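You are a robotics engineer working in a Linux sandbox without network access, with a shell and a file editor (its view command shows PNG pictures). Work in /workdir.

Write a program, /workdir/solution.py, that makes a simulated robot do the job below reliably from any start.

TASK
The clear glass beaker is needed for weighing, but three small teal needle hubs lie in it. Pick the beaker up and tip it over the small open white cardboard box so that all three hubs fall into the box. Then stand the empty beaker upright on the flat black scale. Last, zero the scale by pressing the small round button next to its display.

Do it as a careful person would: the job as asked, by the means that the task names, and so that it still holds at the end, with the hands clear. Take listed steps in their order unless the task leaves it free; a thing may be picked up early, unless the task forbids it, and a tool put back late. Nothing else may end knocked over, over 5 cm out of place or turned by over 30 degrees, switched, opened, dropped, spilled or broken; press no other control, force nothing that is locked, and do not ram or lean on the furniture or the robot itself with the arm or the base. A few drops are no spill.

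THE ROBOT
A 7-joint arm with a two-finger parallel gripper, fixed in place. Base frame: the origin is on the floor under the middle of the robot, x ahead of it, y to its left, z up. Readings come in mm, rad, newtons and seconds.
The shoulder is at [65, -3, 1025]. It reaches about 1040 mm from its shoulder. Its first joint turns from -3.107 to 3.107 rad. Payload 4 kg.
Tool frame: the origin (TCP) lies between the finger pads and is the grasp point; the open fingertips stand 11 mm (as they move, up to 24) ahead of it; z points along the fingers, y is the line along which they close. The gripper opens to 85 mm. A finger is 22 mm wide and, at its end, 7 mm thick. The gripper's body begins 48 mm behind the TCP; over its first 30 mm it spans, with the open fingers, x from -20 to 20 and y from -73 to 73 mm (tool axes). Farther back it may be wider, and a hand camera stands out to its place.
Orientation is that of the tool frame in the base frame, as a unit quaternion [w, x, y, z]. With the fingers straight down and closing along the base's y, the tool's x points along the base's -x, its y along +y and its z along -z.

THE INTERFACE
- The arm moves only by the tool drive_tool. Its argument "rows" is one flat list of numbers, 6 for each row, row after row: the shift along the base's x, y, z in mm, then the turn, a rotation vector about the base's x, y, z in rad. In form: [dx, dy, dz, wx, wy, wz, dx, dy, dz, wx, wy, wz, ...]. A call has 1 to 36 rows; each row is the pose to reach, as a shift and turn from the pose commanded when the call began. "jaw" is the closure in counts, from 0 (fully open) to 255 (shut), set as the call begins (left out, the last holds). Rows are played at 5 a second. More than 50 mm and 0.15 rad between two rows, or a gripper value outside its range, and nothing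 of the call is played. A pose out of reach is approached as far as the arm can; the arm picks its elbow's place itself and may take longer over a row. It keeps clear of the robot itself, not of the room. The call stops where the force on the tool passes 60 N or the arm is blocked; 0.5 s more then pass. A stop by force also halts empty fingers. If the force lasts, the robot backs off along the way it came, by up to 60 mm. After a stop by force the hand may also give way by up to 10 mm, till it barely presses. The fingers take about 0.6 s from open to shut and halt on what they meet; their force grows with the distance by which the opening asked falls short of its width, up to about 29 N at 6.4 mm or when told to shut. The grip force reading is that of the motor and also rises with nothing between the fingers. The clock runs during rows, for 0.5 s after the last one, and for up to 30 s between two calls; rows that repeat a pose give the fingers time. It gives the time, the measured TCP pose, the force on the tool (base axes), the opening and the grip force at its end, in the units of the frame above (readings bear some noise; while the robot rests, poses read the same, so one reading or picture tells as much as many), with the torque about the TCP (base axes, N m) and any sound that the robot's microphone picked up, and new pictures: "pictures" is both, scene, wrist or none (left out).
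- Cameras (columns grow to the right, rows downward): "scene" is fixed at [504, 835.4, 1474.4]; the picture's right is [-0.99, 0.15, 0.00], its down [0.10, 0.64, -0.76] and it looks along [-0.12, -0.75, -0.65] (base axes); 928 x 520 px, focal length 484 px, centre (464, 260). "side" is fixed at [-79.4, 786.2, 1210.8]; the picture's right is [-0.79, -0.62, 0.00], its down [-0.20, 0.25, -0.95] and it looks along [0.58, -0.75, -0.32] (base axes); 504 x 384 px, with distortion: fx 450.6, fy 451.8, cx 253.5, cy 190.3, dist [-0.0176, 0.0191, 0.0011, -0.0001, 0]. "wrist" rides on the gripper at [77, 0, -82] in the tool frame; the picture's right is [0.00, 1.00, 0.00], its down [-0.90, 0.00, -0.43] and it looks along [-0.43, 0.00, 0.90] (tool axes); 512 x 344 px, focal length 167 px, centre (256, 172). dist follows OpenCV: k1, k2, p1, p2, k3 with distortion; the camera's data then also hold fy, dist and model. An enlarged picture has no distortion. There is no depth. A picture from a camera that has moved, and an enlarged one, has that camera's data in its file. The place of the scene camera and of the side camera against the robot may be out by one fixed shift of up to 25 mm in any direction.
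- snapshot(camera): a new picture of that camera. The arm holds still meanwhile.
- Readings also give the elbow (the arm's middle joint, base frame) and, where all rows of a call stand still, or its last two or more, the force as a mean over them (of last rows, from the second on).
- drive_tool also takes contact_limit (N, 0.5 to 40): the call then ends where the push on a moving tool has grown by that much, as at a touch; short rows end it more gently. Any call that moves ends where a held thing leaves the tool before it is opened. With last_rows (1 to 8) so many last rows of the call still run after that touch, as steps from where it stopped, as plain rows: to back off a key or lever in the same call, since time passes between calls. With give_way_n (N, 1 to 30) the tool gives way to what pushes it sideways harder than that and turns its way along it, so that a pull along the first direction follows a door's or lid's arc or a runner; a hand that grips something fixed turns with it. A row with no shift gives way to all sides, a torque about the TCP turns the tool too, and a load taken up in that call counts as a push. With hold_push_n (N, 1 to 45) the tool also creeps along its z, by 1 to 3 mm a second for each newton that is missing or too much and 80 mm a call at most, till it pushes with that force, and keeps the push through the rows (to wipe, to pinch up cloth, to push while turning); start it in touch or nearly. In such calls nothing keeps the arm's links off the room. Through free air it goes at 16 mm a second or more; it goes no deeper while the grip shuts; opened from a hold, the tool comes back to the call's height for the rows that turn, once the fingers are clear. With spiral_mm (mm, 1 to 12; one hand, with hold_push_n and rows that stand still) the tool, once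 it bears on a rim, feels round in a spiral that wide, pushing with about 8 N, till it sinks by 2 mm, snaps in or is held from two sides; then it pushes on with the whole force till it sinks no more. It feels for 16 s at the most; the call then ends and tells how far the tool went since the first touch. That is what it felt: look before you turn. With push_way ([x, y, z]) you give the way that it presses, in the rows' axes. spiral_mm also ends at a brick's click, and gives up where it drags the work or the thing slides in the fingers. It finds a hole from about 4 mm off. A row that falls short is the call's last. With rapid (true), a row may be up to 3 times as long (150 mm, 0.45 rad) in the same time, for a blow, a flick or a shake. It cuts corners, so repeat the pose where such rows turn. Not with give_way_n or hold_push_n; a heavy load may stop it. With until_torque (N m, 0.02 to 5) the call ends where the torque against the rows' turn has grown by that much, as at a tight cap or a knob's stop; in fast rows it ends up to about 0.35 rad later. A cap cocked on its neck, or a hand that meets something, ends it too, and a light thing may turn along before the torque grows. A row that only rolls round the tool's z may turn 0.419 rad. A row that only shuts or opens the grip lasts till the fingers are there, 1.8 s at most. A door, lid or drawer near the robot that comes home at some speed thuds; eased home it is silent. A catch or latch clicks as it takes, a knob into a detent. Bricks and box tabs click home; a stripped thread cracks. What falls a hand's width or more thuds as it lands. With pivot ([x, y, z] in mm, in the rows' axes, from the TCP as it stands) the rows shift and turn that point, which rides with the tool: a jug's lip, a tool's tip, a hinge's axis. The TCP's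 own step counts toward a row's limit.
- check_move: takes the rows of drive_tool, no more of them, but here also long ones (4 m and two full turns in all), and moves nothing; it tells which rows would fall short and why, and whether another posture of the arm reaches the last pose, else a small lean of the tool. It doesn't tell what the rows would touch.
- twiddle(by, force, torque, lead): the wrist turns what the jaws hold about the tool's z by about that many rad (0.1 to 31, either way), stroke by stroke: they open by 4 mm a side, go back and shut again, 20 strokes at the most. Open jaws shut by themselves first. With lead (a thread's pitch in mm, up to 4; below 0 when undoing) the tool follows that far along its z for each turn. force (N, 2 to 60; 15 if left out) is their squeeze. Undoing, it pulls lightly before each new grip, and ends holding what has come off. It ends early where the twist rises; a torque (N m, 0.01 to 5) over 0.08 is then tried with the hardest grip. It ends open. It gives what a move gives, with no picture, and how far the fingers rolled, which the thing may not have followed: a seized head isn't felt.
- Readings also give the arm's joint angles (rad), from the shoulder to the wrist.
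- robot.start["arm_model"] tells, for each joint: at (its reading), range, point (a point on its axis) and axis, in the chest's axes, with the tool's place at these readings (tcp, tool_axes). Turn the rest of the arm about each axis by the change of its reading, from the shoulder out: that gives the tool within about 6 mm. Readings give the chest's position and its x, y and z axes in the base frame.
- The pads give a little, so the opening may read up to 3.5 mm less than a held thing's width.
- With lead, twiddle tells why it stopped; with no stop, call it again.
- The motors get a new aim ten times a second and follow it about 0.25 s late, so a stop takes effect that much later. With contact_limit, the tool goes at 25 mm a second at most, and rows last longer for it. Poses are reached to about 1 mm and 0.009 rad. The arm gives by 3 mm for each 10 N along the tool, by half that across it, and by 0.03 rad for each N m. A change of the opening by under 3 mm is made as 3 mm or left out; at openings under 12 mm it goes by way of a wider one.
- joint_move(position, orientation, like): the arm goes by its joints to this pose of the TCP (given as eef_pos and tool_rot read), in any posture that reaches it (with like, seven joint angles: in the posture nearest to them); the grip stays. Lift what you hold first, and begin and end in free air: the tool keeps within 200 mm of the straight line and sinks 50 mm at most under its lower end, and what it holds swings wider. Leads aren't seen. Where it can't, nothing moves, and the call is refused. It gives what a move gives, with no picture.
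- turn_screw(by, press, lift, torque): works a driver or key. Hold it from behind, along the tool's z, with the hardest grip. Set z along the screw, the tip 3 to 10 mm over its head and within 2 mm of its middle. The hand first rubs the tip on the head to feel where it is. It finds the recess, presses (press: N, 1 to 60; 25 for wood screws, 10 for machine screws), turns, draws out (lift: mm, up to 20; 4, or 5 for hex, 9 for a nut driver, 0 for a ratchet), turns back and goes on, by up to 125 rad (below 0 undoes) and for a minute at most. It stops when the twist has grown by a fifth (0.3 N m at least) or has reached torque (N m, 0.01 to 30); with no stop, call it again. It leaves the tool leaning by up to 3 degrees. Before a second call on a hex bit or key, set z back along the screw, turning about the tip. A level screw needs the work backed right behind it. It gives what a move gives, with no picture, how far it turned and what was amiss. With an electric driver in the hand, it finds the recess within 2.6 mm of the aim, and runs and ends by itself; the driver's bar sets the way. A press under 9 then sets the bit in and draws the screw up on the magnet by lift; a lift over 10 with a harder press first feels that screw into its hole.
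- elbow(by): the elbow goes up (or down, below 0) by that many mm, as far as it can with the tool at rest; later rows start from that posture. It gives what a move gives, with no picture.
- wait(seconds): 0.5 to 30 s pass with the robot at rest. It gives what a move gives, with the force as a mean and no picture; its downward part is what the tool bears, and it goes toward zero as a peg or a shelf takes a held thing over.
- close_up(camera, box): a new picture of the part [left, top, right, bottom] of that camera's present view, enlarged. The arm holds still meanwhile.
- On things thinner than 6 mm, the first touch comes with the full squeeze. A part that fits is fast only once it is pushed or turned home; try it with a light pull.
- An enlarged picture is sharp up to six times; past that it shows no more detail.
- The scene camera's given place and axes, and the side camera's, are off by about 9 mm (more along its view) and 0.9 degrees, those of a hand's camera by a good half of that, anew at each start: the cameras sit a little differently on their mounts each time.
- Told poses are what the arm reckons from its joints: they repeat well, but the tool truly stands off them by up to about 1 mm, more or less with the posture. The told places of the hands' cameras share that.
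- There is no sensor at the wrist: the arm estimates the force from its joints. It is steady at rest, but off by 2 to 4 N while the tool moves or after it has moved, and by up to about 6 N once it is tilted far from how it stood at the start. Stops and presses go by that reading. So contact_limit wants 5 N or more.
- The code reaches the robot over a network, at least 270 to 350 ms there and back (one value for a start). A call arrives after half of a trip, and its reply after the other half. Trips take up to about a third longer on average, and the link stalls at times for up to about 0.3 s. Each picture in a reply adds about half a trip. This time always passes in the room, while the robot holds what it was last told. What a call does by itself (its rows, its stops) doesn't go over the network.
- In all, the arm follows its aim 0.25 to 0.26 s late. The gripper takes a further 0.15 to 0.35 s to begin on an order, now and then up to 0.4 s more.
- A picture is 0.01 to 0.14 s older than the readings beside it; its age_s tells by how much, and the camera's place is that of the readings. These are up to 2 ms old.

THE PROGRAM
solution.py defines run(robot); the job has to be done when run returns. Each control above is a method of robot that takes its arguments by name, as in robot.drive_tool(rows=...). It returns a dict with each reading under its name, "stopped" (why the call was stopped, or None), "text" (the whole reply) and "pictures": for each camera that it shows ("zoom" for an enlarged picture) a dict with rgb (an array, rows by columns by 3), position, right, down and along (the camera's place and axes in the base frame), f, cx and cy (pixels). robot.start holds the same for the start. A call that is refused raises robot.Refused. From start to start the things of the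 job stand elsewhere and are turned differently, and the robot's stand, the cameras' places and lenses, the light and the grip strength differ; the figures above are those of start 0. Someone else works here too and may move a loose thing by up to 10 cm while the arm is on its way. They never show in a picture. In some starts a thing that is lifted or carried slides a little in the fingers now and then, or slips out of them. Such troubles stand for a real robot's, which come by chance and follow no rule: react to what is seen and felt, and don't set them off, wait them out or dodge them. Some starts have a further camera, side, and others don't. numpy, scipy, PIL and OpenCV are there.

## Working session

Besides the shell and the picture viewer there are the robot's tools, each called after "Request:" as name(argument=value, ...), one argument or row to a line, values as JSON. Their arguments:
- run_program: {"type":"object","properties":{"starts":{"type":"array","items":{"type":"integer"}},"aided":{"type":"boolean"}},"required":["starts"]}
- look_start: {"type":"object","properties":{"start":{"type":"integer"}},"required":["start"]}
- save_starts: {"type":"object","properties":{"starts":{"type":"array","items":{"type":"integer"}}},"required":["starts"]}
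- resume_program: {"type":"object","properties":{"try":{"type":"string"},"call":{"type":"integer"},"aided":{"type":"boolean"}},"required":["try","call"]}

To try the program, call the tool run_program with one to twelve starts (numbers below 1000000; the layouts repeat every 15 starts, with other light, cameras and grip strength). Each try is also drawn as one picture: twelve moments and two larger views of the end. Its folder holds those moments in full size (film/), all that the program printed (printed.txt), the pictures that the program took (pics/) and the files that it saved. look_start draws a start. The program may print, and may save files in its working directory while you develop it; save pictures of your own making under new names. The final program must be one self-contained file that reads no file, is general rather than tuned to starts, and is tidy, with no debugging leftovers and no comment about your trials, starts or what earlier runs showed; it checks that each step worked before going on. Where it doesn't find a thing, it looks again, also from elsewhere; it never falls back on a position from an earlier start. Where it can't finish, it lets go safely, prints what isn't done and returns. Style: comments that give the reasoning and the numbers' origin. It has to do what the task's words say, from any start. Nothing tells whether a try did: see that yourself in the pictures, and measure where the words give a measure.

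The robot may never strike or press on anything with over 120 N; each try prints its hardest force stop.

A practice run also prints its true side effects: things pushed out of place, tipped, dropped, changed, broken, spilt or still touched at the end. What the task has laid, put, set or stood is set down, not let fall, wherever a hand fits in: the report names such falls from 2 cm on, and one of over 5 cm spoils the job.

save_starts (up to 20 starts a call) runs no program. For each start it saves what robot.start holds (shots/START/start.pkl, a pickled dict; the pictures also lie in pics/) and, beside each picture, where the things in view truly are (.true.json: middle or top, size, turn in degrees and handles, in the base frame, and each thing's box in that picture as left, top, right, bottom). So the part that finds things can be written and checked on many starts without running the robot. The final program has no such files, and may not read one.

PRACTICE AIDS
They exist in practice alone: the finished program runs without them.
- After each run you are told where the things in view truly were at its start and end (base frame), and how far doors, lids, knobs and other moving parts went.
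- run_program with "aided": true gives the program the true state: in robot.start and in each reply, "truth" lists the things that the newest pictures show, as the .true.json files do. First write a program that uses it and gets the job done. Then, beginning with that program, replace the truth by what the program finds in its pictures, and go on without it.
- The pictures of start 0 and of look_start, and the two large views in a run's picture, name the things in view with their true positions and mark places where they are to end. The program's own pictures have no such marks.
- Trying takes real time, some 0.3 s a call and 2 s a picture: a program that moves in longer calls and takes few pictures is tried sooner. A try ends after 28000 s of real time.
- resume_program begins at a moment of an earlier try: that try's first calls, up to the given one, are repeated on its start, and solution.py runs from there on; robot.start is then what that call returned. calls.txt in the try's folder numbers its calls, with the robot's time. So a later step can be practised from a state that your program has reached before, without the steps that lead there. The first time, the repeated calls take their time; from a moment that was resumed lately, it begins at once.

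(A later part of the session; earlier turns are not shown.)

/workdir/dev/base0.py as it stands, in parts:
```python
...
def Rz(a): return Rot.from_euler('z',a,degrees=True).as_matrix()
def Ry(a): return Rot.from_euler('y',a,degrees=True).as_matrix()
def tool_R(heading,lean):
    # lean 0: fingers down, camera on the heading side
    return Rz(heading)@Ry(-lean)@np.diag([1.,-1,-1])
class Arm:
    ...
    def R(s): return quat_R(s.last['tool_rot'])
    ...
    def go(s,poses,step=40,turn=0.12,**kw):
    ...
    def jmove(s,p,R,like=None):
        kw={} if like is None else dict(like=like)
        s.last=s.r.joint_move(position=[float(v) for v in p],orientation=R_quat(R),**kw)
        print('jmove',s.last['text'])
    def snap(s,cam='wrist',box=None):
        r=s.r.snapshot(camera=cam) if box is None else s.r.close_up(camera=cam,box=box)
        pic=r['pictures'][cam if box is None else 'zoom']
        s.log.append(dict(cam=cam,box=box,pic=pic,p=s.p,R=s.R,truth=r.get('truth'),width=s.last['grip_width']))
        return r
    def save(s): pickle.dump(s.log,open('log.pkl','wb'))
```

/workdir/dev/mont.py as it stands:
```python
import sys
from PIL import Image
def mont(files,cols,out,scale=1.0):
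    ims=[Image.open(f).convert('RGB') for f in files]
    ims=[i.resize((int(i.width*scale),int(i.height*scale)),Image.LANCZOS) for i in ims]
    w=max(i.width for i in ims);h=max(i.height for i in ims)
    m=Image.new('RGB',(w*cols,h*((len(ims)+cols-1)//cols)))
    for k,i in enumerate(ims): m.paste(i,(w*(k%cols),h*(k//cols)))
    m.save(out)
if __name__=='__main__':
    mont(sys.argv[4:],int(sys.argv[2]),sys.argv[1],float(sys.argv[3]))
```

```bash
cd /workdir/runs/003_start0; grep -E '^(go|[0-9]+ \[|\{|stopped)' printed.txt | cut -c1-260 | head -44; cd pics; ls *.png | tr '\n' ' '
```

```text
go [ 449.7  149.9 1000.3] -> [449.7, 149.9, 1000.3] rot err 0.0018 None [0.965, 0.37, 0.84, 1.669, -0.29, 1.234, -0.974] [-1.0, 0.5, -0.9] 0.0 14.4
go [ 449.7  149.9 1000.3] -> [449.7, 149.9, 1000.3] rot err 0.0 None [0.965, 0.37, 0.84, 1.669, -0.29, 1.234, -0.974] [-1.0, 0.5, -0.9] 85.1 17.8
go [ 403.  -141.5  964.6] -> [403.1, -142.0, 964.7] rot err 0.0057 None [-0.761, 0.794, 0.328, 1.618, -0.813, 1.834, 2.777] [-1.5, -1.2, -0.6] 85.1 23.8
go [ 403.  -141.5  844.6] -> [402.6, -140.8, 844.3] rot err 0.0045 None [-0.904, 1.007, 0.087, 1.623, -0.74, 1.557, 2.834] [-1.4, -2.7, 0.0] 85.1 25.4
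go [414. -79. 815.] -> [414.4, -78.5, 814.9] rot err 0.0071 None [-0.826, 1.026, 0.054, 1.765, -0.824, 1.396, 2.897] [-0.9, -2.2, 0.2] 85.1 29.4
go [414. -79. 815.] -> [414.0, -79.7, 815.2] rot err 0.0104 None [-0.833, 1.033, 0.052, 1.765, -0.826, 1.401, 2.896] [-1.1, -1.3, 0.3] 70.4 32.4
go [414. -79. 845.] -> [414.1, -78.5, 844.7] rot err 0.0066 None [-0.827, 0.96, 0.051, 1.778, -0.81, 1.429, 2.85] [-2.1, -2.5, -2.2] 70.4 33.8
{'name': 'lab beaker', 'centre': [416.0, -78.0, 827.0], 'size': [75.0, 71.0, 95.0], 'yaw': -170.0, 'tilt': 0, 'foot_top_z': [779.0, 875.0]}
go [ 589.  -100.1  895. ] -> [589.6, -100.0, 895.6] rot err 0.0066 None [-0.658, 1.073, 0.014, 1.187, -0.934, 1.642, 2.398] [-1.3, -2.8, -1.7] 70.4 36.5
go [ 579.3 -103.6  901.5] -> [579.0, -104.3, 900.6] rot err 0.0084 None [-0.513, 1.07, 0.148, 0.969, -0.782, 1.805, 1.852] [0.8, -2.1, -1.7] 70.4 39.6
30 [('lab beaker', [572.0, -107.0, 885.0], 30), ('broken needle hub', [563.0, -93.0, 839.0], 82), ('broken needle hub', [559.0, -97.0, 842.0], 91), ('broken needle hub', [570.0, -105.0, 838.0], 86)]
go [ 581.  -103.   885.3] -> [581.1, -105.0, 887.3] rot err 0.0356 None [-0.56, 1.316, -0.463, 0.49, -0.183, 2.044, 1.1] [-0.1, -2.1, -1.8] 70.4 44.6
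60 [('lab beaker', [567.0, -110.0, 877.0], 59), ('broken needle hub', [538.0, -103.0, 839.0], 68), ('broken needle hub', [538.0, -109.0, 842.0], 88), ('broken needle hub', [544.0, -116.0, 837.0], 77)]
go [ 588.4 -100.3  869.3] -> [581.1, -105.0, 887.0] rot err 0.3722 None [-0.56, 1.316, -0.463, 0.49, -0.183, 2.044, 1.101] [-0.2, -1.9, -1.7] 70.4 46.0
80 [('lab beaker', [567.0, -110.0, 877.0], 59), ('broken needle hub', [538.0, -102.0, 839.0], 67), ('broken needle hub', [540.0, -111.0, 841.0], 89), ('broken needle hub', [544.0, -116.0, 837.0], 77)]
go [593.7 -98.4 865. ] -> [581.7, -105.1, 885.0] rot err 0.5049 None [-0.62, 1.396, -0.963, 0.463, 0.239, 2.054, 0.902] [0.3, -2.6, -2.1] 70.4 48.1
90 [('lab beaker', [568.0, -110.0, 876.0], 61), ('broken needle hub', [537.0, -103.0, 838.0], 67), ('broken needle hub', [539.0, -112.0, 841.0], 89), ('broken needle hub', [543.0, -116.0, 836.0], 77)]
go [599.9 -96.2 864.7] -> [581.0, -103.5, 884.3] rot err 0.6591 None [-0.579, 1.356, -0.689, 0.459, 0.019, 2.058, 0.969] [0.7, -1.8, -1.8] 70.4 49.8
100 [('lab beaker', [567.0, -108.0, 875.0], 62), ('broken needle hub', [536.0, -102.0, 838.0], 67), ('broken needle hub', [538.0, -112.0, 841.0], 88), ('broken needle hub', [541.0, -115.0, 836.0], 77)]
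go [606.7 -93.7 868.1] -> [580.5, -103.3, 883.8] rot err 0.833 None [-0.583, 1.354, -0.691, 0.469, 0.019, 2.051, 0.969] [1.3, -3.1, -2.3] 70.4 51.2
110 [('lab beaker', [566.0, -108.0, 874.0], 62), ('broken needle hub', [535.0, -101.0, 838.0], 67), ('broken needle hub', [538.0, -112.0, 840.0], 88), ('broken needle hub', [541.0, -115.0, 836.0], 77)]
go [613.9 -91.  870.3] -> [580.6, -102.3, 883.4] rot err 0.9966 None [-0.574, 1.358, -0.688, 0.457, 0.021, 2.059, 0.96] [1.1, -2.5, -1.7] 70.4 52.8
120 [('lab beaker', [566.0, -107.0, 875.0], 63), ('broken needle hub', [535.0, -101.0, 838.0], 68), ('broken needle hub', [538.0, -112.0, 840.0], 88), ('broken needle hub', [541.0, -114.0, 836.0], 78)]
go [621.5 -88.3 871.1] -> [580.4, -102.2, 883.5] rot err 1.1604 None [-0.569, 1.346, -0.634, 0.468, -0.021, 2.053, 0.96] [1.4, -1.6, -1.4] 70.4 54.3
130 [('lab beaker', [566.0, -107.0, 875.0], 64), ('broken needle hub', [535.0, -101.0, 838.0], 69), ('broken needle hub', [537.0, -111.0, 840.0], 90), ('broken needle hub', [540.0, -114.0, 836.0], 80)]
go [ 589.  -100.1  895. ] -> [579.7, -102.3, 882.8] rot err 1.1124 None [-0.576, 1.353, -0.681, 0.469, 0.016, 2.053, 0.948] [1.2, -1.9, -1.7] 70.4 56.7
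go [465. 428. 988.] -> [464.3, 428.6, 988.4] rot err 0.0026 None [0.019, 0.897, -1.283, 2.25, -0.648, -1.075, 1.098] [-3.3, -2.2, -1.3] 70.4 62.9
go [465. 428. 848.] -> [465.5, 427.9, 847.4] rot err 0.0012 None [0.136, 1.29, -1.031, 2.286, -0.246, -1.356, 1.018] [-2.5, -1.4, -0.9] 70.4 64.9
go [465. 428. 828.] -> [465.0, 428.7, 833.0] rot err 0.0038 stopped in row 10: the force on the tool changed by as much as was asked; the commanded pose now lies on the row's line, as far along as the tool got [0.148, 1.323, -0.998, 2.278, -0.204, -1.374, 1.00
stopped in row 10: the force on the tool changed by as much as was asked; the commanded pose now lies on the row's line, as far along as the tool got
stopped in row 10: the force on the tool changed by as much as was asked; the commanded pose now lies on the row's line, as far along as the tool got
go [465.  428.7 833. ] -> [465.1, 427.7, 832.8] rot err 0.0028 None [0.147, 1.323, -0.997, 2.281, -0.202, -1.374, 1.002] [-2.0, 0.0, -0.4] 85.1 71.3
go [413.8 376.4 866.6] -> [413.7, 376.2, 867.4] rot err 0.0059 None [0.155, 1.265, -1.045, 2.525, -0.274, -1.592, 0.942] [-2.0, -2.0, 0.1] 85.1 73.2
go [520. 324. 941.] -> [520.2, 324.6, 940.5] rot err 0.0063 None [-0.087, 0.995, -1.445, 1.524, -2.009, -1.274, 2.527] [-0.1, 0.0, -0.7] 0.0 76.7
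000_scene.png 000_side.png 000_wrist.png 003_zoom.png 005_zoom.png 008_zoom.png 009_wrist.png 015_wrist.png 018_wrist.png 020_wrist.png 022_wrist.png 025_wrist.png 027_wrist.png 030_wrist.png 032_wrist.png 034_wrist.png 037_wrist.png 039_wrist.png 041_wrist.png 043_wrist.png 044_scene.png 045_side.png 047_wrist.png 050_wrist.png 052_wrist.png 055_wrist.png 057_wrist.png 059_wrist.png 062_wrist.png 063_scene.png 064_side.png 
```

View /workdir/runs/003_start0/film.png

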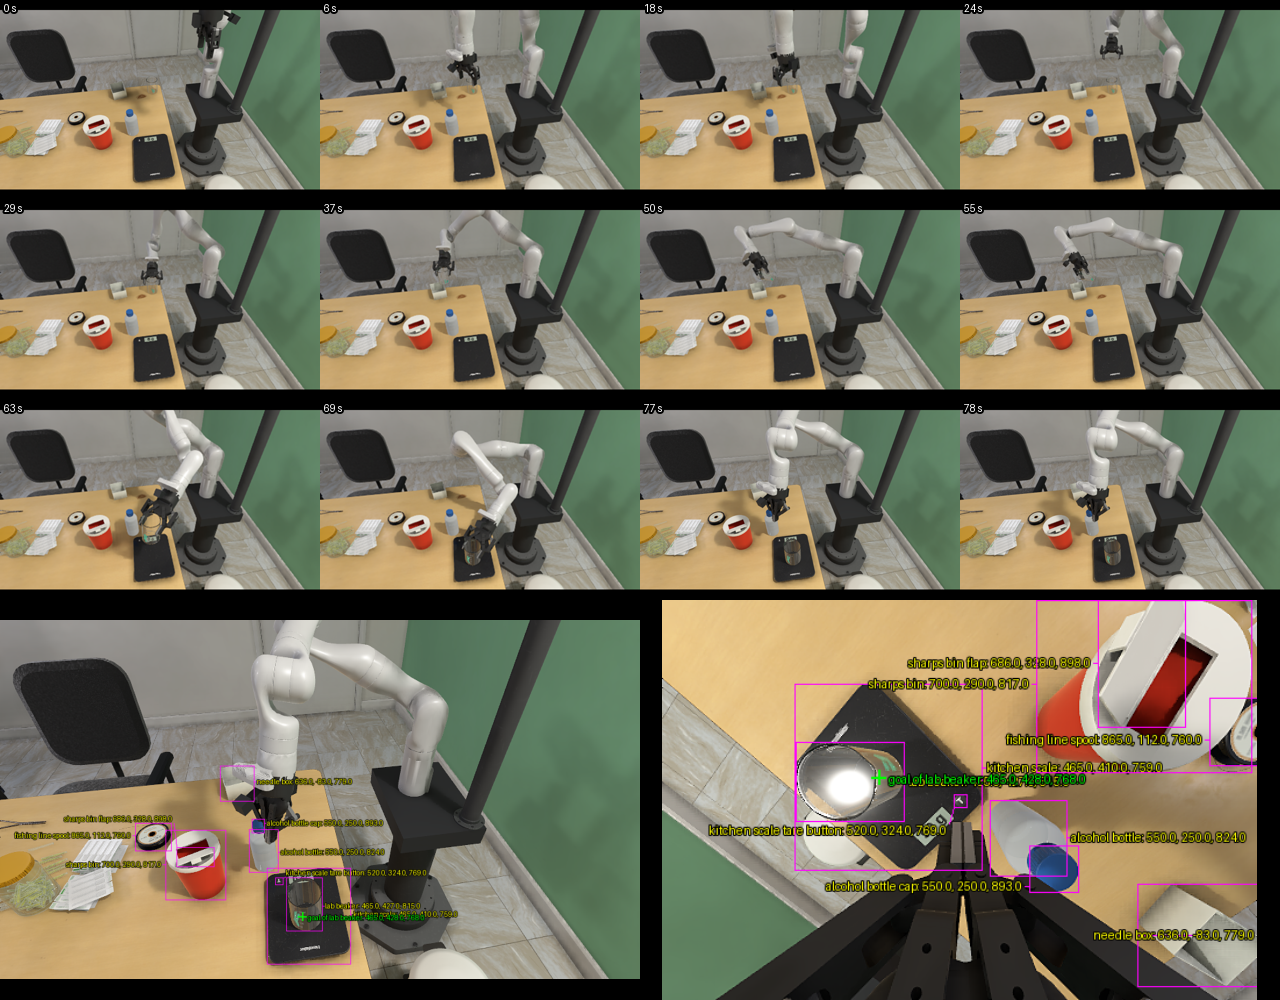

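```bash
cd /workdir; cat > /tmp/h.py <<'EOF'
import pickle,numpy as np,cv2
L=pickle.load(open('runs/003_start0/log.pkl','rb'))
def proj(pic,P):
    d=np.asarray(P,float)-pic['position']; z=d@pic['along']
    return np.stack([pic['cx']+pic['f']*(d@pic['right'])/z,pic['cy']+pic['f']*(d@pic['down'])/z],-1)
outs=[]
for e in L[:3]:
    pic=e['pic'];R=e['R'];p=e['p']
    ax=0 if abs(R[:,0]@pic['right'])>abs(R[:,1]@pic['right']) else 1
    s=2
    u,v=np.meshgrid(np.arange(-130,130,1/s),np.arange(-280,40,1/s))
    P=p+u[...,None]*R[:,ax]+v[...,None]*R[:,2]
    q=proj(pic,P).astype(np.float32)
    im=cv2.remap(pic['rgb'],q[...,0],q[...,1],cv2.INTER_CUBIC)
    im=(255*(im/255.)**0.6).astype(np.uint8)
    for g in range(-120,130,20): cv2.line(im,((g+130)*s,0),((g+130)*s,2000),(255,0,0) if g==0 else (0,160,255),1); cv2.putText(im,str(g),((g+130)*s,10),0,0.35,(255,0,0))
    for g in range(-280,40,20): cv2.line(im,(0,(g+280)*s),(2000,(g+280)*s),(255,0,0) if g==0 else (0,160,255),1); cv2.putText(im,str(g),(0,(g+280)*s),0,0.35,(255,0,0))
    outs.append(im); print(ax,R[:,ax]@pic['right'])
cv2.imwrite('/tmp/a.png',np.hstack(outs)[...,::-1])
EOF
python3 /tmp/h.py; cd runs/003_start0/pics;  python3 ../../../dev/mont.py /tmp/b.png 3 1 015_wrist.png 018_wrist.png 020_wrist.png 025_wrist.png 030_wrist.png 050_wrist.png 055_wrist.png 059_wrist.png 009_wrist.png
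```

```text
0 -0.9999927230943702
1 0.9999891548433805
1 0.9999964197672963
```

View /tmp/a.png

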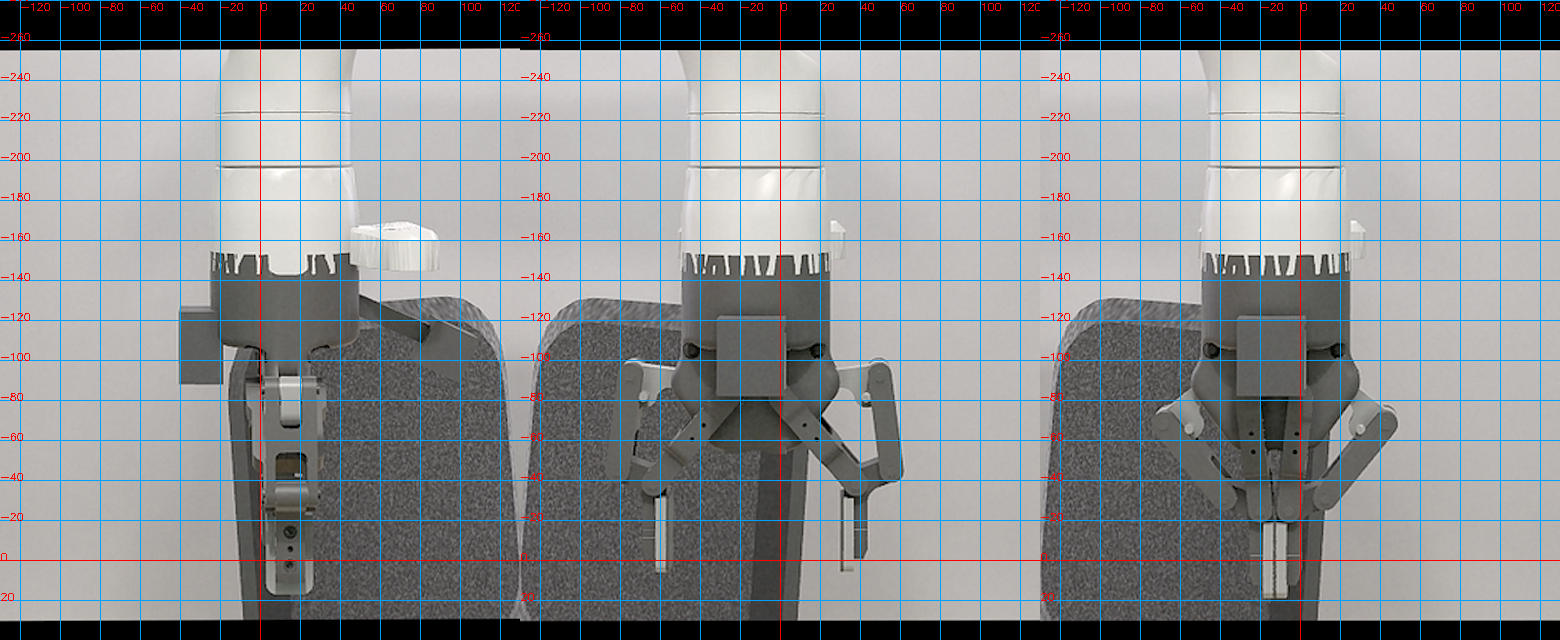

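View /tmp/b.png

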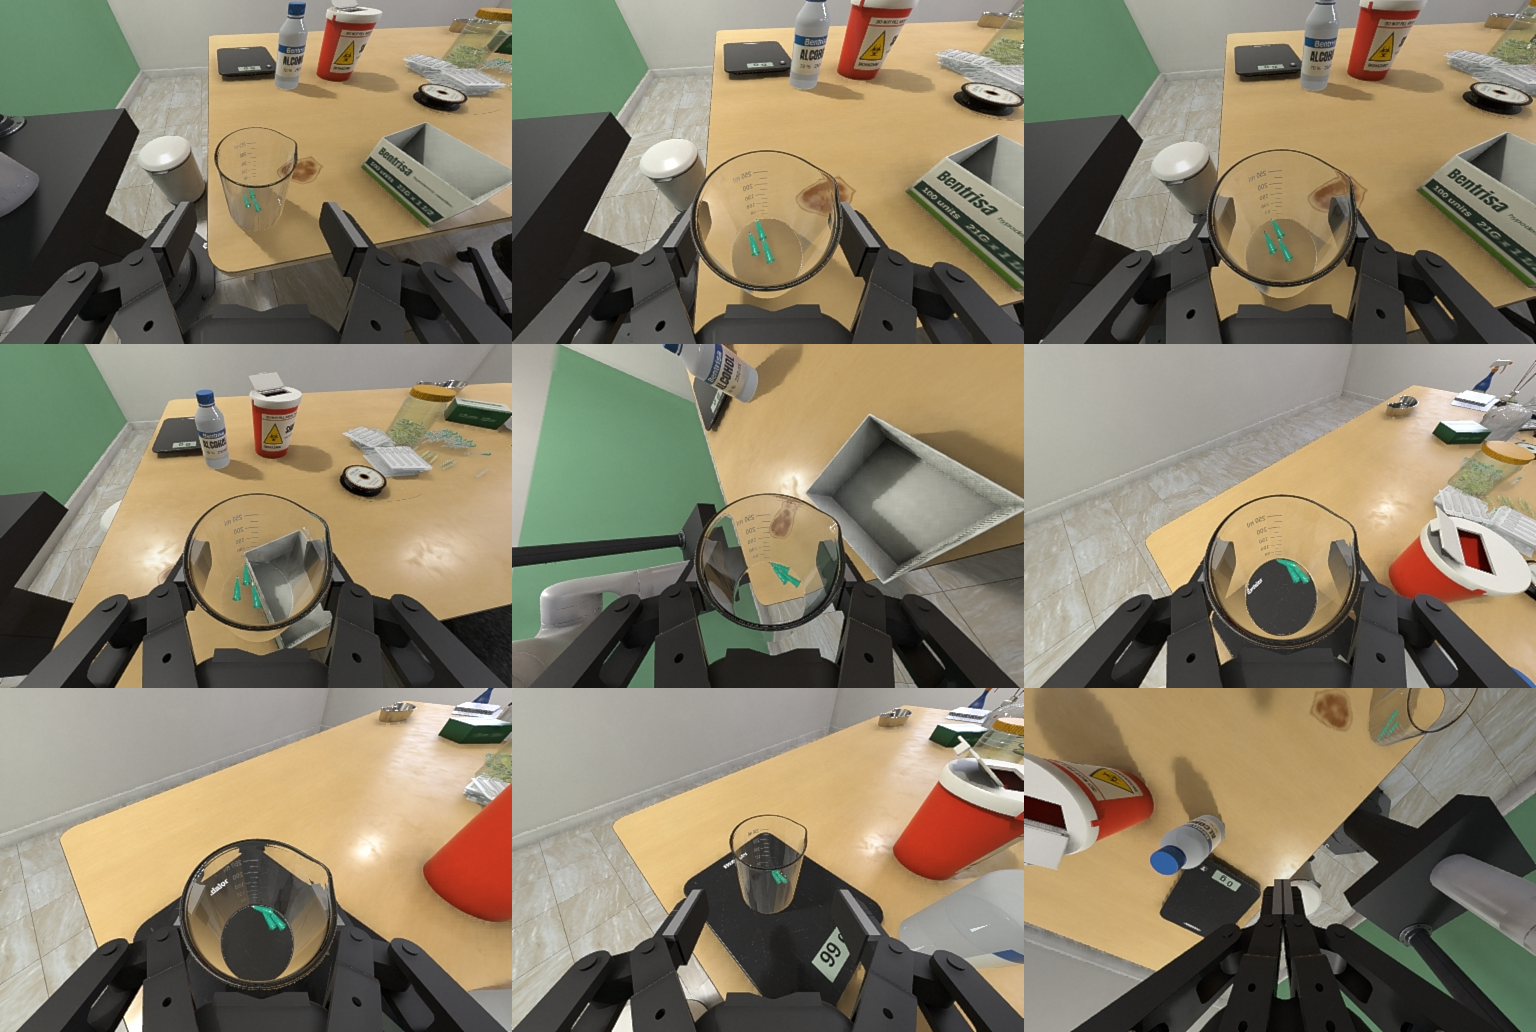

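```bash
cd /workdir; df -h . | tail -1; cat dev/base0.py > solution.py; cat >> solution.py <<'EOF'
SH=np.array([60.,0,1025]); UP,FORE,HAND=421.,314.,310.
def posture(p,R,sign):
    w=p-HAND*R[:,2]-SH; d=np.linalg.norm(w)
    j1=np.arctan2(w[1],w[0]); j4=np.arccos(np.clip((d*d-UP**2-FORE**2)/(2*UP*FORE),-1,1))
    j2=np.arctan2(np.hypot(w[0],w[1]),w[2])-np.arctan2(FORE*np.sin(j4),UP+FORE*np.cos(j4))
    M=(Rz(np.degrees(j1))@Ry(np.degrees(j2+j4))).T@R@Rz(180)
    a,b,c=Rot.from_matrix(M).as_euler('ZYZ')
    if sign<0: a,b,c=a+np.pi,-b,c+np.pi
    wrap=lambda x:(x+np.pi)%(2*np.pi)-np.pi
    return [float(v) for v in (j1,j2,0,j4,wrap(-a),b,wrap(-c))]
def run(robot):
    a=Arm(robot)
    for p,R,s in (([600,-180,1050],tool_R(90,35),1),([400,0,1060],tool_R(0,30),1),([400,330,1060],tool_R(45,25),1),([600,-50,950],tool_R(20,70),-1)):
        p=np.array(p,float); like=posture(p,R,s); print('like',np.round(like,2))
        a.jmove(p,R,like); a.snap()
        if s>0:
            a.snap('wrist',[0,0,256,172]);a.snap('wrist',[256,0,512,172]);a.snap('wrist',[128,140,384,312])
    z=a.R[:,2]
    for s in (1,-1):
        print(robot.check_move(rows=[float(v) for k in range(1,11) for v in (0,0,0,*(z*s*0.5*k))])['text'])
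    p,R=a.p,a.R
    for k in range(1,5):
        a.go([(p,R@Rz(60*k))])
    print(a.last['text'])
    a.save()
EOF
```

```text
/dev/vda        252G  1.5G   80G   2% /
```

Request:
run_program(
  starts=[3],
  aided=true,
)

```text
start 3: the program ran to its end; ended at 48 s after 23 calls; force stops 0; side effects: none; picture: runs/004_start3/film.png
truly, at the start (base frame, mm): lab beaker middle [577.0, -69.0, 797.0], turned -69.0 degrees; needle box middle [547.0, 64.0, 779.0], turned -120.0 degrees; kitchen scale pan top [465.0, 428.0, 768.0], turned 0.0 degrees; kitchen scale tare button middle [520.0, 324.0, 769.0], slid to -0.0 (shut 0.0, open 2.0)
truly, at the end (base frame, mm): lab beaker middle [577.0, -69.0, 797.0], turned -69.0 degrees; needle box middle [547.0, 64.0, 779.0], turned -120.0 degrees; kitchen scale pan top [465.0, 428.0, 768.0], turned 0.0 degrees; kitchen scale tare button middle [520.0, 324.0, 769.0], slid to -0.0 (shut 0.0, open 2.0); alcohol bottle cap middle [550.0, 250.0, 893.0], turned 10.0 degrees; alcohol bottle middle [550.0, 250.0, 824.0], turned 10.0 degrees; fishing line spool middle [865.0, 112.0, 760.0], turned 30.0 degrees; sharps bin middle [700.0, 290.0, 817.0], turned 20.0 degrees; sharps bin flap middle [686.0, 328.0, 898.0], turned to 150.0 degrees (shut 0.0, open 150.0)
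truly, parts that move: kitchen scale tare button slides from 0 (shut) to 2 (open) mm: -0 at the start, -0 to -0 on the way, -0 at the end; sharps bin flap turns from 0 (shut) to 150 (open) degrees: 150 at the start, 150 to 150 on the way, 150 at the end
0.    2.17  0.    0.71  0.  ]
jmove time: 22.8
eef_pos: [400.4, 0.1, 1060.5]
tool_rot: [0.003, 0.966, 0.002, 0.259]
wrist_force: [-1.2, -1.6, 0.0]
wrist_torque: [0.29, -0.14, 0.04]
grip_width: 85.3
finger_force: 0.1
joint angles: [-0.009, -0.269, -0.005, 2.171, 0.002, 0.716, 0.003]
elbow: [-52.0, -3.9, 1430.0]
chest position: [0.1, -0.1, 1024.7]
chest axes: [[1.0, 0.0, 0.0], [0.0, 1.0, 0.0], [0.0, 0.0, 1.0]]
like [ 0.76  0.11  0.    1.79 -0.01  0.8   0.03]
jmove time: 27.7
eef_pos: [399.7, 330.4, 1059.7]
tool_rot: [-0.082, 0.902, 0.373, 0.199]
wrist_force: [-0.6, -0.7, 1.9]
wrist_torque: [0.03, -0.15, -0.08]
grip_width: 85.3
finger_force: 0.1
joint angles: [0.712, 0.113, -0.059, 1.789, 0.003, 0.806, 0.014]
elbow: [99.0, 27.0, 1442.8]
chest position: [0.1, -0.1, 1024.7]
chest axes: [[1.0, 0.0, 0.0], [0.0, 1.0, 0.0], [0.0, 0.0, 1.0]]
like [-0.51  0.63  0.    2.33  0.92 -1.11 -0.15]
jmove time: 36.0
eef_pos: [600.4, -50.3, 949.8]
tool_rot: [-0.099, 0.808, 0.144, 0.563]
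wrist_force: [-1.3, 1.1, -1.2]
wrist_torque: [0.01, -0.08, -0.16]
grip_width: 85.3
finger_force: 0.1
joint angles: [-0.539, 0.628, -0.031, 2.321, 0.929, -1.084, -0.15]
elbow: [268.9, -131.8, 1364.9]
chest position: [0.1, -0.1, 1024.7]
chest axes: [[1.0, 0.0, 0.0], [0.0, 1.0, 0.0], [0.0, 0.0, 1.0]]
every row is in reach
would fall short: row 9, 10 (row 9: joint 6, 7 at its end (1 is at the shoulder); short by 2.0 mm and 0.489 rad; another posture of the arm reaches the last pose)
go [600.4 -50.3 949.8] -> [599.7, -50.2, 950.3] rot err 0.0083 None [-0.703, 0.651, -0.251, 2.321, 0.885, -0.988, -1.094] [-1.2, -0.9, -0.1] 85.3 39.8
go [600.4 -50.3 949.8] -> [600.7, -50.0, 949.8] rot err 0.0091 None [-0.895, 0.703, -0.518, 2.3, 0.838, -0.833, -2.021] [-2.0, 0.6, -0.7] 85.3 42.4
go [600.4 -50.3 949.8] -> [600.2, -50.9, 950.0] rot err 0.004 None [-1.114, 0.846, -0.864, 2.304, 0.613, -0.663, -2.731] [-1.4, 0.2, 0.2] 85.3 45.0
go [600.4 -50.3 949.8] -> [600.5, -49.4, 949.2] rot err 0.0069 None [-1.319, 1.288, -1.393, 2.293, -0.267, -0.546, -2.653] [-1.6, -0.9, 0.5] 85.3 47.6
time: 47.6
eef_pos: [600.5, -49.4, 949.2]
tool_rot: [0.436, 0.279, 0.772, 0.37]
wrist_force: [-1.6, -0.9, 0.5]
wrist_torque: [0.04, 0.1, 0.17]
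grip_width: 85.3
finger_force: 0.0
joint angles: [-1.319, 1.288, -1.393, 2.293, -0.267, -0.546, -2.653]
elbow: [150.0, -391.8, 1149.1]
joints allow a turn about the tool's z of: [1.571, -6.283]
chest position: [0.1, -0.1, 1024.7]
chest axes: [[1.0, 0.0, 0.0], [0.0, 1.0, 0.0], [0.0, 0.0, 1.0]]
```

```bash
cd /workdir/runs/004_start3/pics; python3 ../../../dev/mont.py /tmp/a.png 4 0.9 $(ls *_wrist.png *_zoom.png | sort | sed -n 2,13p)
```

```text
(no output)
```

View /tmp/a.png

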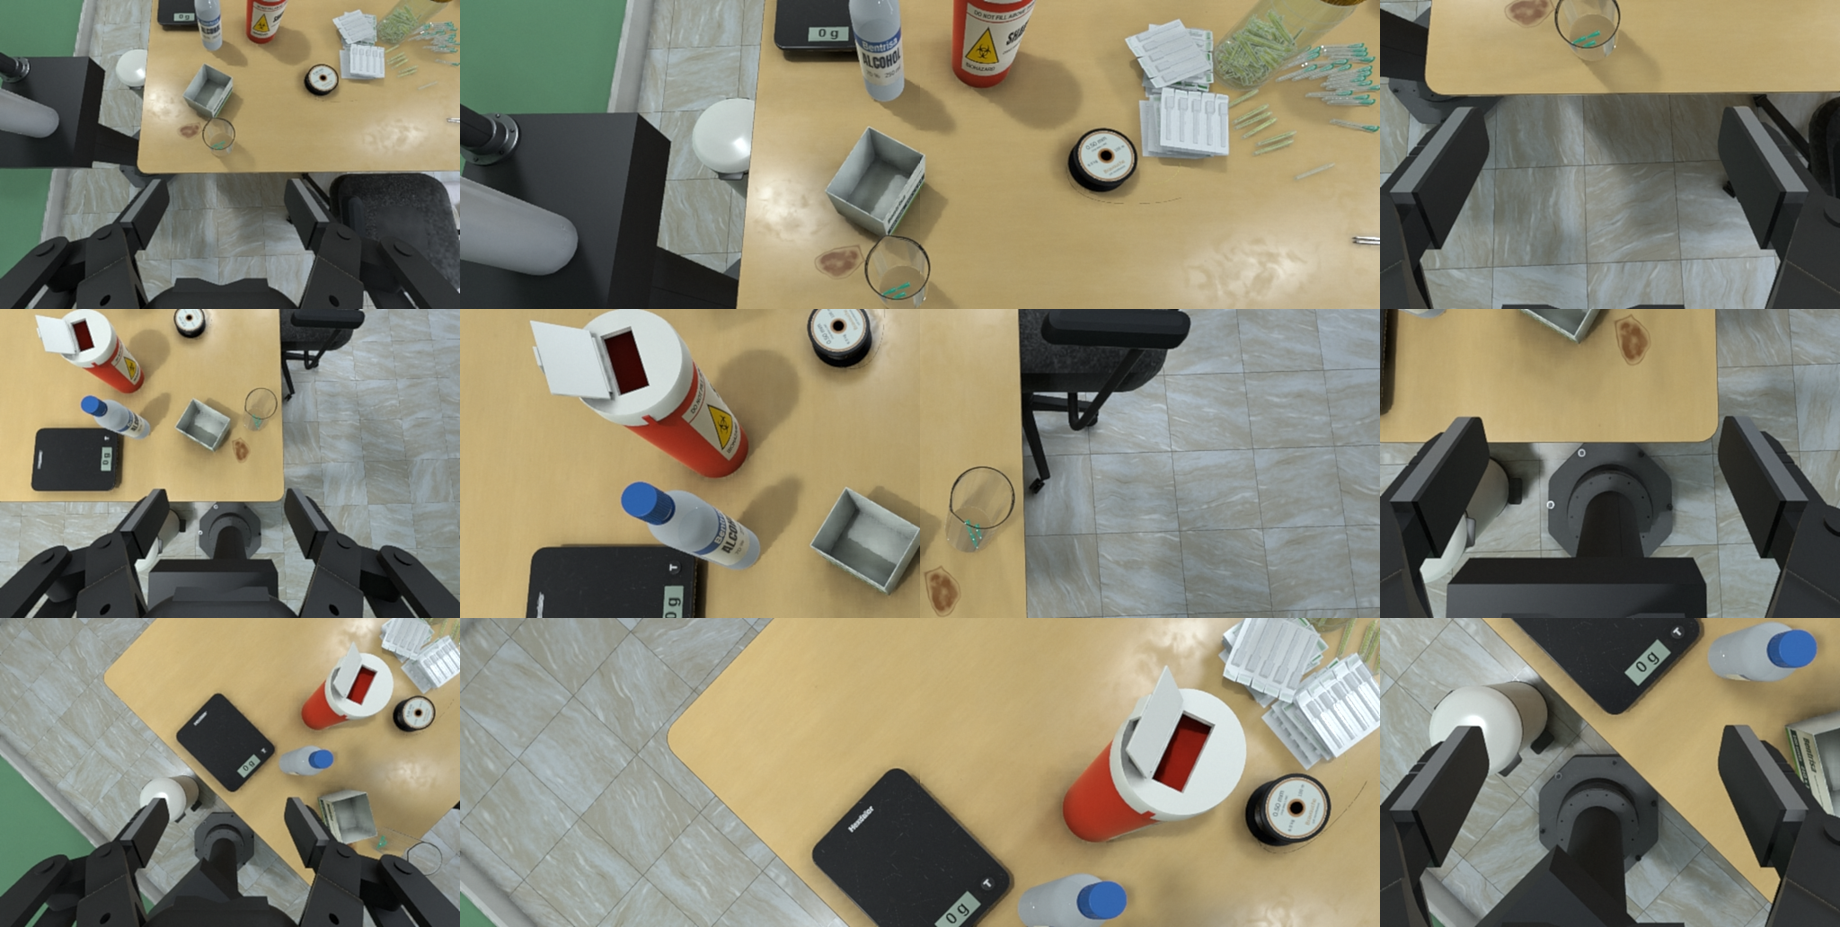

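```bash
cd /workdir; cat > dev/motion.py <<'EOF'
import numpy as np, cv2, pickle, time
from dataclasses import dataclass
from scipy.spatial.transform import Rotation

TABLE = 750.0
BEAKER_R, BEAKER_H = 35.2, 95.0
BOX_L, BOX_W, BOX_H = 105.0, 85.0, 58.0
SCALE_W, SCALE_L, SCALE_H = 170.0, 220.0, 18.0
UP = np.array([0.0, 0.0, 1.0])
SHOULDER = np.array([60.0, 0.0, 1025.0])
UPPER_ARM, FOREARM, HAND = 421.0, 314.0, 310.0
GRIP_LEAN, GRIP_HEIGHT, GRIP_AHEAD = 70.0, 66.0, 2.0

def turn(axis, degrees):
    return Rotation.from_euler(axis, degrees, degrees=True).as_matrix()
def tool_axes(heading, lean):
    return turn('z', heading) @ turn('y', -lean) @ np.diag([1.0, -1.0, -1.0])
def level(heading):
    return turn('z', heading)[:, 0]
def wrap(degrees):
    return (degrees + 180.0) % 360.0 - 180.0
def bearing(p):
    return np.degrees(np.arctan2(p[1] - SHOULDER[1], p[0] - SHOULDER[0]))
def rotvec(R):
    return Rotation.from_matrix(R).as_rotvec()
def between(a, b, step=40.0, swing=0.12):
    w = rotvec(b[1] @ a[1].T)
    n = max(1, int(np.ceil(max(np.linalg.norm(b[0] - a[0]) / step, np.linalg.norm(w) / swing))))
    return [(a[0] + (b[0] - a[0]) * i / n, Rotation.from_rotvec(w * i / n).as_matrix() @ a[1]) for i in range(1, n + 1)]

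def posture(pose, bend):
    p, R = pose
    w = p - HAND * R[:, 2] - SHOULDER
    j1 = np.arctan2(w[1], w[0])
    j4 = np.arccos(np.clip((w @ w - UPPER_ARM ** 2 - FOREARM ** 2) / (2 * UPPER_ARM * FOREARM), -1, 1))
    j2 = np.arctan2(np.hypot(w[0], w[1]), w[2]) - np.arctan2(FOREARM * np.sin(j4), UPPER_ARM + FOREARM * np.cos(j4))
    M = (turn('z', np.degrees(j1)) @ turn('y', np.degrees(j2 + j4))).T @ R @ np.diag([-1.0, -1.0, 1.0])
    j5 = -np.arctan2(bend * M[1, 2], bend * M[0, 2])
    j6 = bend * np.arccos(np.clip(M[2, 2], -1, 1))
    j7 = -np.arctan2(bend * M[2, 1], -bend * M[2, 0])
    return np.array([j1, j2, 0.0, j4, j5, j6, j7])

def joint_room(pose, bend):
    j = posture(pose, bend)
    return min(2.53 - j[3], j[3] - 0.4, 2.0 - abs(j[1]), 2.9 - abs(j[4]), 2.04 - abs(j[5]), bend * j[5] - 0.1, 3.3 - abs(j[6]))

def hand_balls(opening):
    y = opening / 2 + 6
    tip = 11 + 13 * (1 - opening / 85) ** 0.5
    balls = [(0, 0, z, 38) for z in (-115, -150, -185, -220)] + [(0, 0, z, 50) for z in (-270, -320)]
    balls += [(-36, 0, -95, 22), (-36, 0, -112, 22), (80, 0, -100, 25), (55, 0, -120, 16)]
    for s in (-1, 1):
        balls += [(0, s * y, z, 13) for z in (tip - 10, tip - 25)]
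        balls += [(0, s * (y + 9), tip - 52, 18), (0, s * (y / 3 + 43), -70, 17), (0, s * 52, -90, 17), (0, s * 18, -72, 23), (58, s * 25, -152, 22)]
    return np.array(balls, float)

@dataclass
class Solid:
    xy: np.ndarray
    top: float
    radius: float = 0.0
    half: tuple = (0.0, 0.0)
    yaw: float = 0.0
    def distance(self, points):
        local = (points[..., :2] - self.xy) @ turn('z', self.yaw)[:2, :2]
        side = np.linalg.norm(np.maximum(np.abs(local) - self.half, 0), axis=-1) - self.radius
        return np.hypot(np.maximum(side, 0), np.maximum(points[..., 2] - self.top, 0))

STAND = [Solid(np.array([20.0, 30.0]), 900.0, half=(150, 170)), Solid(SHOULDER[:2], 1150.0, 70.0)]

def clearance(poses, balls, solids):
    p = np.array([q[0] for q in poses]); R = np.array([q[1] for q in poses])
    points = p[:, None] + balls[:, :3] @ R.transpose(0, 2, 1)
    gap = points[..., 2] - TABLE
    for s in solids:
        gap = np.minimum(gap, s.distance(points))
    return (gap - balls[:, 3]).min()

@dataclass
class Hold:
    rim: np.ndarray
    lean: float
    @property
    def axis(self):
        return np.array([np.sin(np.radians(self.lean)), 0.0, -np.cos(np.radians(self.lean))])
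    def upright(self, foot, heading):
        R = tool_axes(heading, self.lean)
        return np.asarray(foot, float) + BEAKER_H * UP - R @ self.rim, R
    def balls(self):
        side = np.array([0.0, 1.0, 0.0]); out = np.cross(self.axis, side)
        return np.array([(*(self.rim - self.axis * d + (BEAKER_R - 3) * (np.cos(a) * side + np.sin(a) * out)), 4.0)
                         for d in (3, 25, 48, 70, 92) for a in np.arange(16) * np.pi / 8])

def planned_hold():
    hold = Hold(np.zeros(3), GRIP_LEAN)
    hold.rim = hold.axis * (BEAKER_H - GRIP_HEIGHT) + [0, 0, GRIP_AHEAD]
    return hold

class Short(Exception): pass

class Arm:
    def __init__(self, robot):
        self.robot = robot
        self.take(robot.start)
        self.aim = self.pose
    def take(self, reply):
        self.reply = reply
        w, x, y, z = reply['tool_rot']
        self.pose = np.array(reply['eef_pos'], float), Rotation.from_quat([x, y, z, w]).as_matrix()
    def rows(self, poses):
        p0, R0 = self.aim
        return [float(v) for p, R in poses for v in (*(p - p0), *rotvec(R @ R0.T))]
    def reaches(self, poses):
        return 'fall short' not in self.robot.check_move(rows=self.rows(poses))['text']
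    def move(self, *poses, step=40.0, swing=0.12, **options):
        path = []
        for pose in poses:
            path += between(path[-1] if path else self.aim, pose, step, swing)
        for i in range(0, len(path), 36):
            part = path[i:i + 36]
            self.take(self.robot.drive_tool(rows=self.rows(part), **options))
            off = np.linalg.norm(self.pose[0] - part[-1][0]), np.linalg.norm(rotvec(self.pose[1] @ part[-1][1].T))
            r=self.reply; print('  mv', np.round(part[-1][0]), np.round(off, 3), r['joint angles'], r['wrist_force'], r['grip_width'], r['time'], r['stopped'] or '')
            if r['stopped'] or off[0] > 4 or off[1] > 0.04:
                self.aim = self.pose
                return False
            self.aim = part[-1]
        return True
    def shift(self, by, **options):
        return self.move((self.aim[0] + by, self.aim[1]), **options)
    def jaw(self, counts):
        self.take(self.robot.drive_tool(rows=[0.0] * 6 * 5, jaw=counts))
    def swing_to(self, pose, bend):
        x, y, z, w = Rotation.from_matrix(pose[1]).as_quat()
        self.take(self.robot.joint_move(position=[float(v) for v in pose[0]], orientation=[float(v) for v in (w, x, y, z)], like=[float(v) for v in posture(pose, bend)]))
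        r=self.reply; print('  jm', np.round(pose[0]), r['joint angles'], r['time'], r['stopped'] or '')
        self.aim = pose

def plan_side_approach(foot, hold, solids, prefer):
    best = None
    balls = hand_balls(85)
    for heading in prefer + np.arange(-120, 121, 5.0):
        p, R = hold.upright(foot, heading)
        back = p - 75 * level(heading) + 25 * UP
        poses = [(p, R), ((p + back) / 2, R), (back, R), (back + 90 * UP, R), (p + 90 * UP, R)]
        room = min(joint_room(q, -1) for q in poses)
        if room < 0.05: continue
        gap = clearance(poses, balls, solids)
        score = min(gap, 25) + 60 * min(room, 0.25) - 0.06 * abs(heading - prefer)
        if best is None or score > best[0]:
            best = score, heading, gap, room
    print('approach', np.round(best, 2))
    return best[1]

def pour_path(hold, box, heading, way, solids):
    balls = np.vstack([hand_balls(2 * BEAKER_R), hold.balls()])
    path, tilts = [], []
    for roll in np.arange(0, 176, 5.0):
        R = tool_axes(heading, hold.lean + (GRIP_LEAN - hold.lean) * min(roll / 60, 1)) @ turn('z', way * roll)
        axis = R @ hold.axis
        tilt = np.degrees(np.arccos(np.clip(axis[2], -1, 1)))
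        flow = axis * [1, 1, 0] if tilt > 3 else way * R[:, 1]
        flow = flow / np.linalg.norm(flow)
        lip = R @ hold.rim + BEAKER_R * (flow * np.cos(np.radians(tilt)) - UP * np.sin(np.radians(tilt)))
        p = np.array([*box.xy, box.top]) - 12 * flow - lip
        while clearance([(p, R)], balls, [box]) < 10:
            p = p + 2 * UP
        path.append((p, R)); tilts.append(tilt)
        if tilt >= 130: break
    return path, np.array(tilts), clearance(path, balls, solids)

def plan_pour(hold, box, solids, heading_now):
    plans = []
    for heading in bearing(box.xy) + np.arange(-75, 91, 15.0):
        for way in (-1, 1):
            path, tilts, gap = pour_path(hold, box, heading, way, solids)
            room = min(joint_room(q, -1) for q in path[::3] + path[-1:])
            j7 = posture(path[0], -1)[6] - way * np.radians(5 * (len(path) - 1))
            room = min(room, 3.3 - abs(j7))
            score = min(gap, 30) + 60 * min(room, 0.4) - 0.05 * abs(heading - heading_now)
            if room > 0.05 and gap > 8:
                plans.append((score, heading, way, path, tilts, gap, room))
    plans.sort(key=lambda q: -q[0])
    return plans

def carry_path(hold, start, goal, solids):
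    balls = np.vstack([hand_balls(2 * BEAKER_R), hold.balls()])
    for z in TABLE + np.arange(20, 260, 10.0):
        path = [hold.upright((*(start[0][:2] + (goal[0][:2] - start[0][:2]) * s), z), start[1] + (goal[1] - start[1]) * s) for s in np.linspace(0, 1, 15)]
        if clearance(path, balls, solids) >= 18: break
    print('carry at', z, 'room', round(min(joint_room(q, -1) for q in path), 2))
    return path

def plan_press(button, solids):
    best = None
    balls = hand_balls(0)
    balls = balls[balls[:, 2] < -20]
    for heading in bearing(button) + np.arange(-120, 121, 10.0):
        R = tool_axes(heading, 0)
        poses = [(button + (24 + z) * UP, R) for z in (0, 30, 60, 100)]
        score = min(clearance(poses, balls, solids), 30) - 0.03 * abs(heading - bearing(button))
        if best is None or score > best[0]: best = score, heading
    print('press', best)
    return best[1]
EOF
cat > dev/aided.py <<'EOF'

class Eyes:
    def __init__(s, arm): s.arm=arm; s.log=[]; s.T={}; s.upd(arm.robot.start)
    def upd(s,r):
        for t in r.get('truth',[]): s.T[t['name']]=t
    def snap(s,tag,box=None,cam='wrist'):
        r=s.arm.robot.snapshot(camera=cam) if box is None else s.arm.robot.close_up(camera=cam,box=[int(v) for v in box])
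        pic=r['pictures'][cam if box is None else 'zoom']; s.upd(r)
        s.log.append(dict(tag=tag,pic=pic,pose=s.arm.pose,truth=r.get('truth'),width=s.arm.reply['grip_width'],cam=cam))
        b=[t for t in r['truth'] if t['name']=='lab beaker']
        if b and s.arm.reply['grip_width']<80 and s.arm.reply['grip_width']>50:
            p,R=s.arm.pose; print('   ',tag,'beaker in tool',np.round(R.T@(np.array(b[0]['centre'])-p),1),'tilt',b[0]['tilt'], 'hubs',[t['centre'] for t in r['truth'] if 'hub' in t['name']])
        return pic
    def zoom(s,tag,P,size):
        pic=s.snap(tag); d=P-pic['position']; z=d@pic['along']
        u,v=pic['cx']+pic['f']*(d@pic['right'])/z,pic['cy']+pic['f']*(d@pic['down'])/z
        h=np.clip(size*pic['f']/z,29,172); w=h*512/344
        u=np.clip(u,w,512-w); v=np.clip(v,h,344-h)
        s.snap(tag+'_z',[u-w,v-h,u+w,v+h])
    def xy(s,n): t=s.T[n]; return np.array(t.get('centre',t.get('top')),float)[:2]
    def box(s): return Solid(s.xy('needle box'),TABLE+BOX_H,0,(BOX_L/2,BOX_W/2),s.T['needle box']['yaw'])
    def others(s):
        pan=s.xy('kitchen scale pan')
        return STAND+[Solid(pan+[85,-178],TABLE+120,31),Solid(pan+[85,-178],TABLE+151,17),Solid(pan+[235,-138],TABLE+170,70),Solid(pan+[0,-18],TABLE+SCALE_H,0,(85,110))]

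def job(arm,e):
    for k,(p,hd,ln) in enumerate((([400,330,1060],45,25),([400,0,1060],0,30),([600,-180,1050],90,35))):
        arm.swing_to((np.array(p,float),tool_axes(hd,ln)),1)
        e.snap(f'survey{k}'); e.snap(f'fingers{k}',[160,170,352,299])
    hold=planned_hold()
    def foot(): return np.array([*e.xy('lab beaker'),TABLE])
    for attempt in range(3):
        f=foot(); print('beaker',f,'box',e.box().xy)
        hd=plan_side_approach(f,hold,e.others()+[e.box()],bearing(f)+15)
        p,R=hold.upright(f,hd); back=p-75*level(hd)+25*UP
        if attempt==0: arm.swing_to((back+170*UP,R),-1)
        arm.move((back+90*UP,R)); e.zoom('above',f+95*UP,70)
        if np.linalg.norm(foot()-f)>5: print('MOVED above',foot()); continue
        arm.move((back,R)); e.zoom('pre',f+95*UP,50)
        if np.linalg.norm(foot()-f)>5: print('MOVED pre',foot()); arm.move((back+90*UP,R)); continue
        arm.move((p,R),step=10); e.snap('at')
        if np.linalg.norm(foot()-f)>5: print('MOVED at',foot()); arm.move((back,R),(back+90*UP,R)); continue
        arm.jaw(255); e.snap('shut')
        ok=arm.shift(20*UP,step=8); e.snap('lift')
        if not ok or arm.reply['grip_width']<60:
            print('LOST at lift',arm.reply['text'],e.T['lab beaker']); arm.jaw(0); arm.move((back,R),(back+90*UP,R)); e.snap('lost'); continue
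        break
    for attempt in range(2):
        box=e.box(); t0=time.time()
        plans=plan_pour(hold,box,e.others(),hd)
        _,ph,way,path,tilts,gap,room=plans[0]; print('pour',ph,way,round(gap),round(room,2),len(plans),round(time.time()-t0,1))
        p,R=path[0]; goal=p+R@hold.rim
        p,R=arm.aim; now=p+R@hold.rim
        if not arm.move(*carry_path(hold,(now,hd),(goal,ph),e.others()+[box]),path[0],step=30): print('LOST carry',arm.reply['text'])
        hd=ph
        e.snap('overbox'); print(arm.robot.check_move(rows=arm.rows(path))['text'])
        k=int(np.searchsorted(tilts,55))
        arm.move(*path[1:k]); e.snap('tilt55')
        if np.linalg.norm(e.box().xy-box.xy)>5: print('BOX MOVED',e.box().xy); arm.move(*path[k-1::-1]); continue
        break
    for th in (85,95,105,115,125,200):
        k2=int(np.searchsorted(tilts,th))
        if k2>k: arm.move(*path[k:k2],swing=0.05); e.snap(f'tilt{th}'); k=k2
    arm.move(*path[::-1]); e.snap('up')
    arm.shift(-90*level(hd)+40*UP); e.zoom('check',np.array([*box.xy,TABLE+20]),80)
    pan=np.array([*e.xy('kitchen scale pan'),TABLE+SCALE_H])
    sh=plan_side_approach(pan,hold,e.others(),bearing(pan))
    p,R=arm.aim; now=p+R@hold.rim
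    if not arm.move(*carry_path(hold,(now,hd),(pan,sh),e.others()+[box]),step=30): print('LOST carry2',arm.reply['text'])
    e.snap('overscale')
    arm.move(hold.upright(pan+25*UP,sh)); e.snap('low')
    arm.move(hold.upright(pan-8*UP,sh),step=2.5,contact_limit=6); print('touch at',arm.pose[0]-hold.upright(pan,sh)[0]); e.snap('down')
    arm.jaw(0); e.snap('open')
    arm.shift(-75*level(sh)+25*UP,step=15); e.snap('off')
    arm.shift(150*UP,jaw=255)
    button=np.array([*e.xy('kitchen scale tare button'),TABLE+21])
    bh=plan_press(button,e.others()[:-1]+[Solid(pan[:2],pan[2]+95,40)])
    R=tool_axes(bh,0)
    arm.swing_to((button+250*UP,R),1); e.zoom('scalehigh',button+[-40,20,0],90)
    arm.move((button+(24+50)*UP,R)); e.zoom('button',button+[-25,0,0],60)
    arm.move((button+(24+8)*UP,R))
    arm.move((button+(24-8)*UP,R),step=1.5,contact_limit=6); print('press at',arm.pose[0]-button,arm.reply['text']); e.snap('press'); print(e.T['kitchen scale tare button'])
    arm.move((button+(24+50)*UP,R)); e.zoom('pressed',button+[-25,0,0],60)
    arm.move((button+250*UP,R)); e.zoom('end',button+[-40,20,0],90)

def run(robot):
    arm=Arm(robot); e=Eyes(arm)
    try: job(arm,e)
    finally: pickle.dump(e.log,open('log.pkl','wb'))
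EOF
cat dev/motion.py dev/aided.py > solution.py
```

```text
(no output)
```

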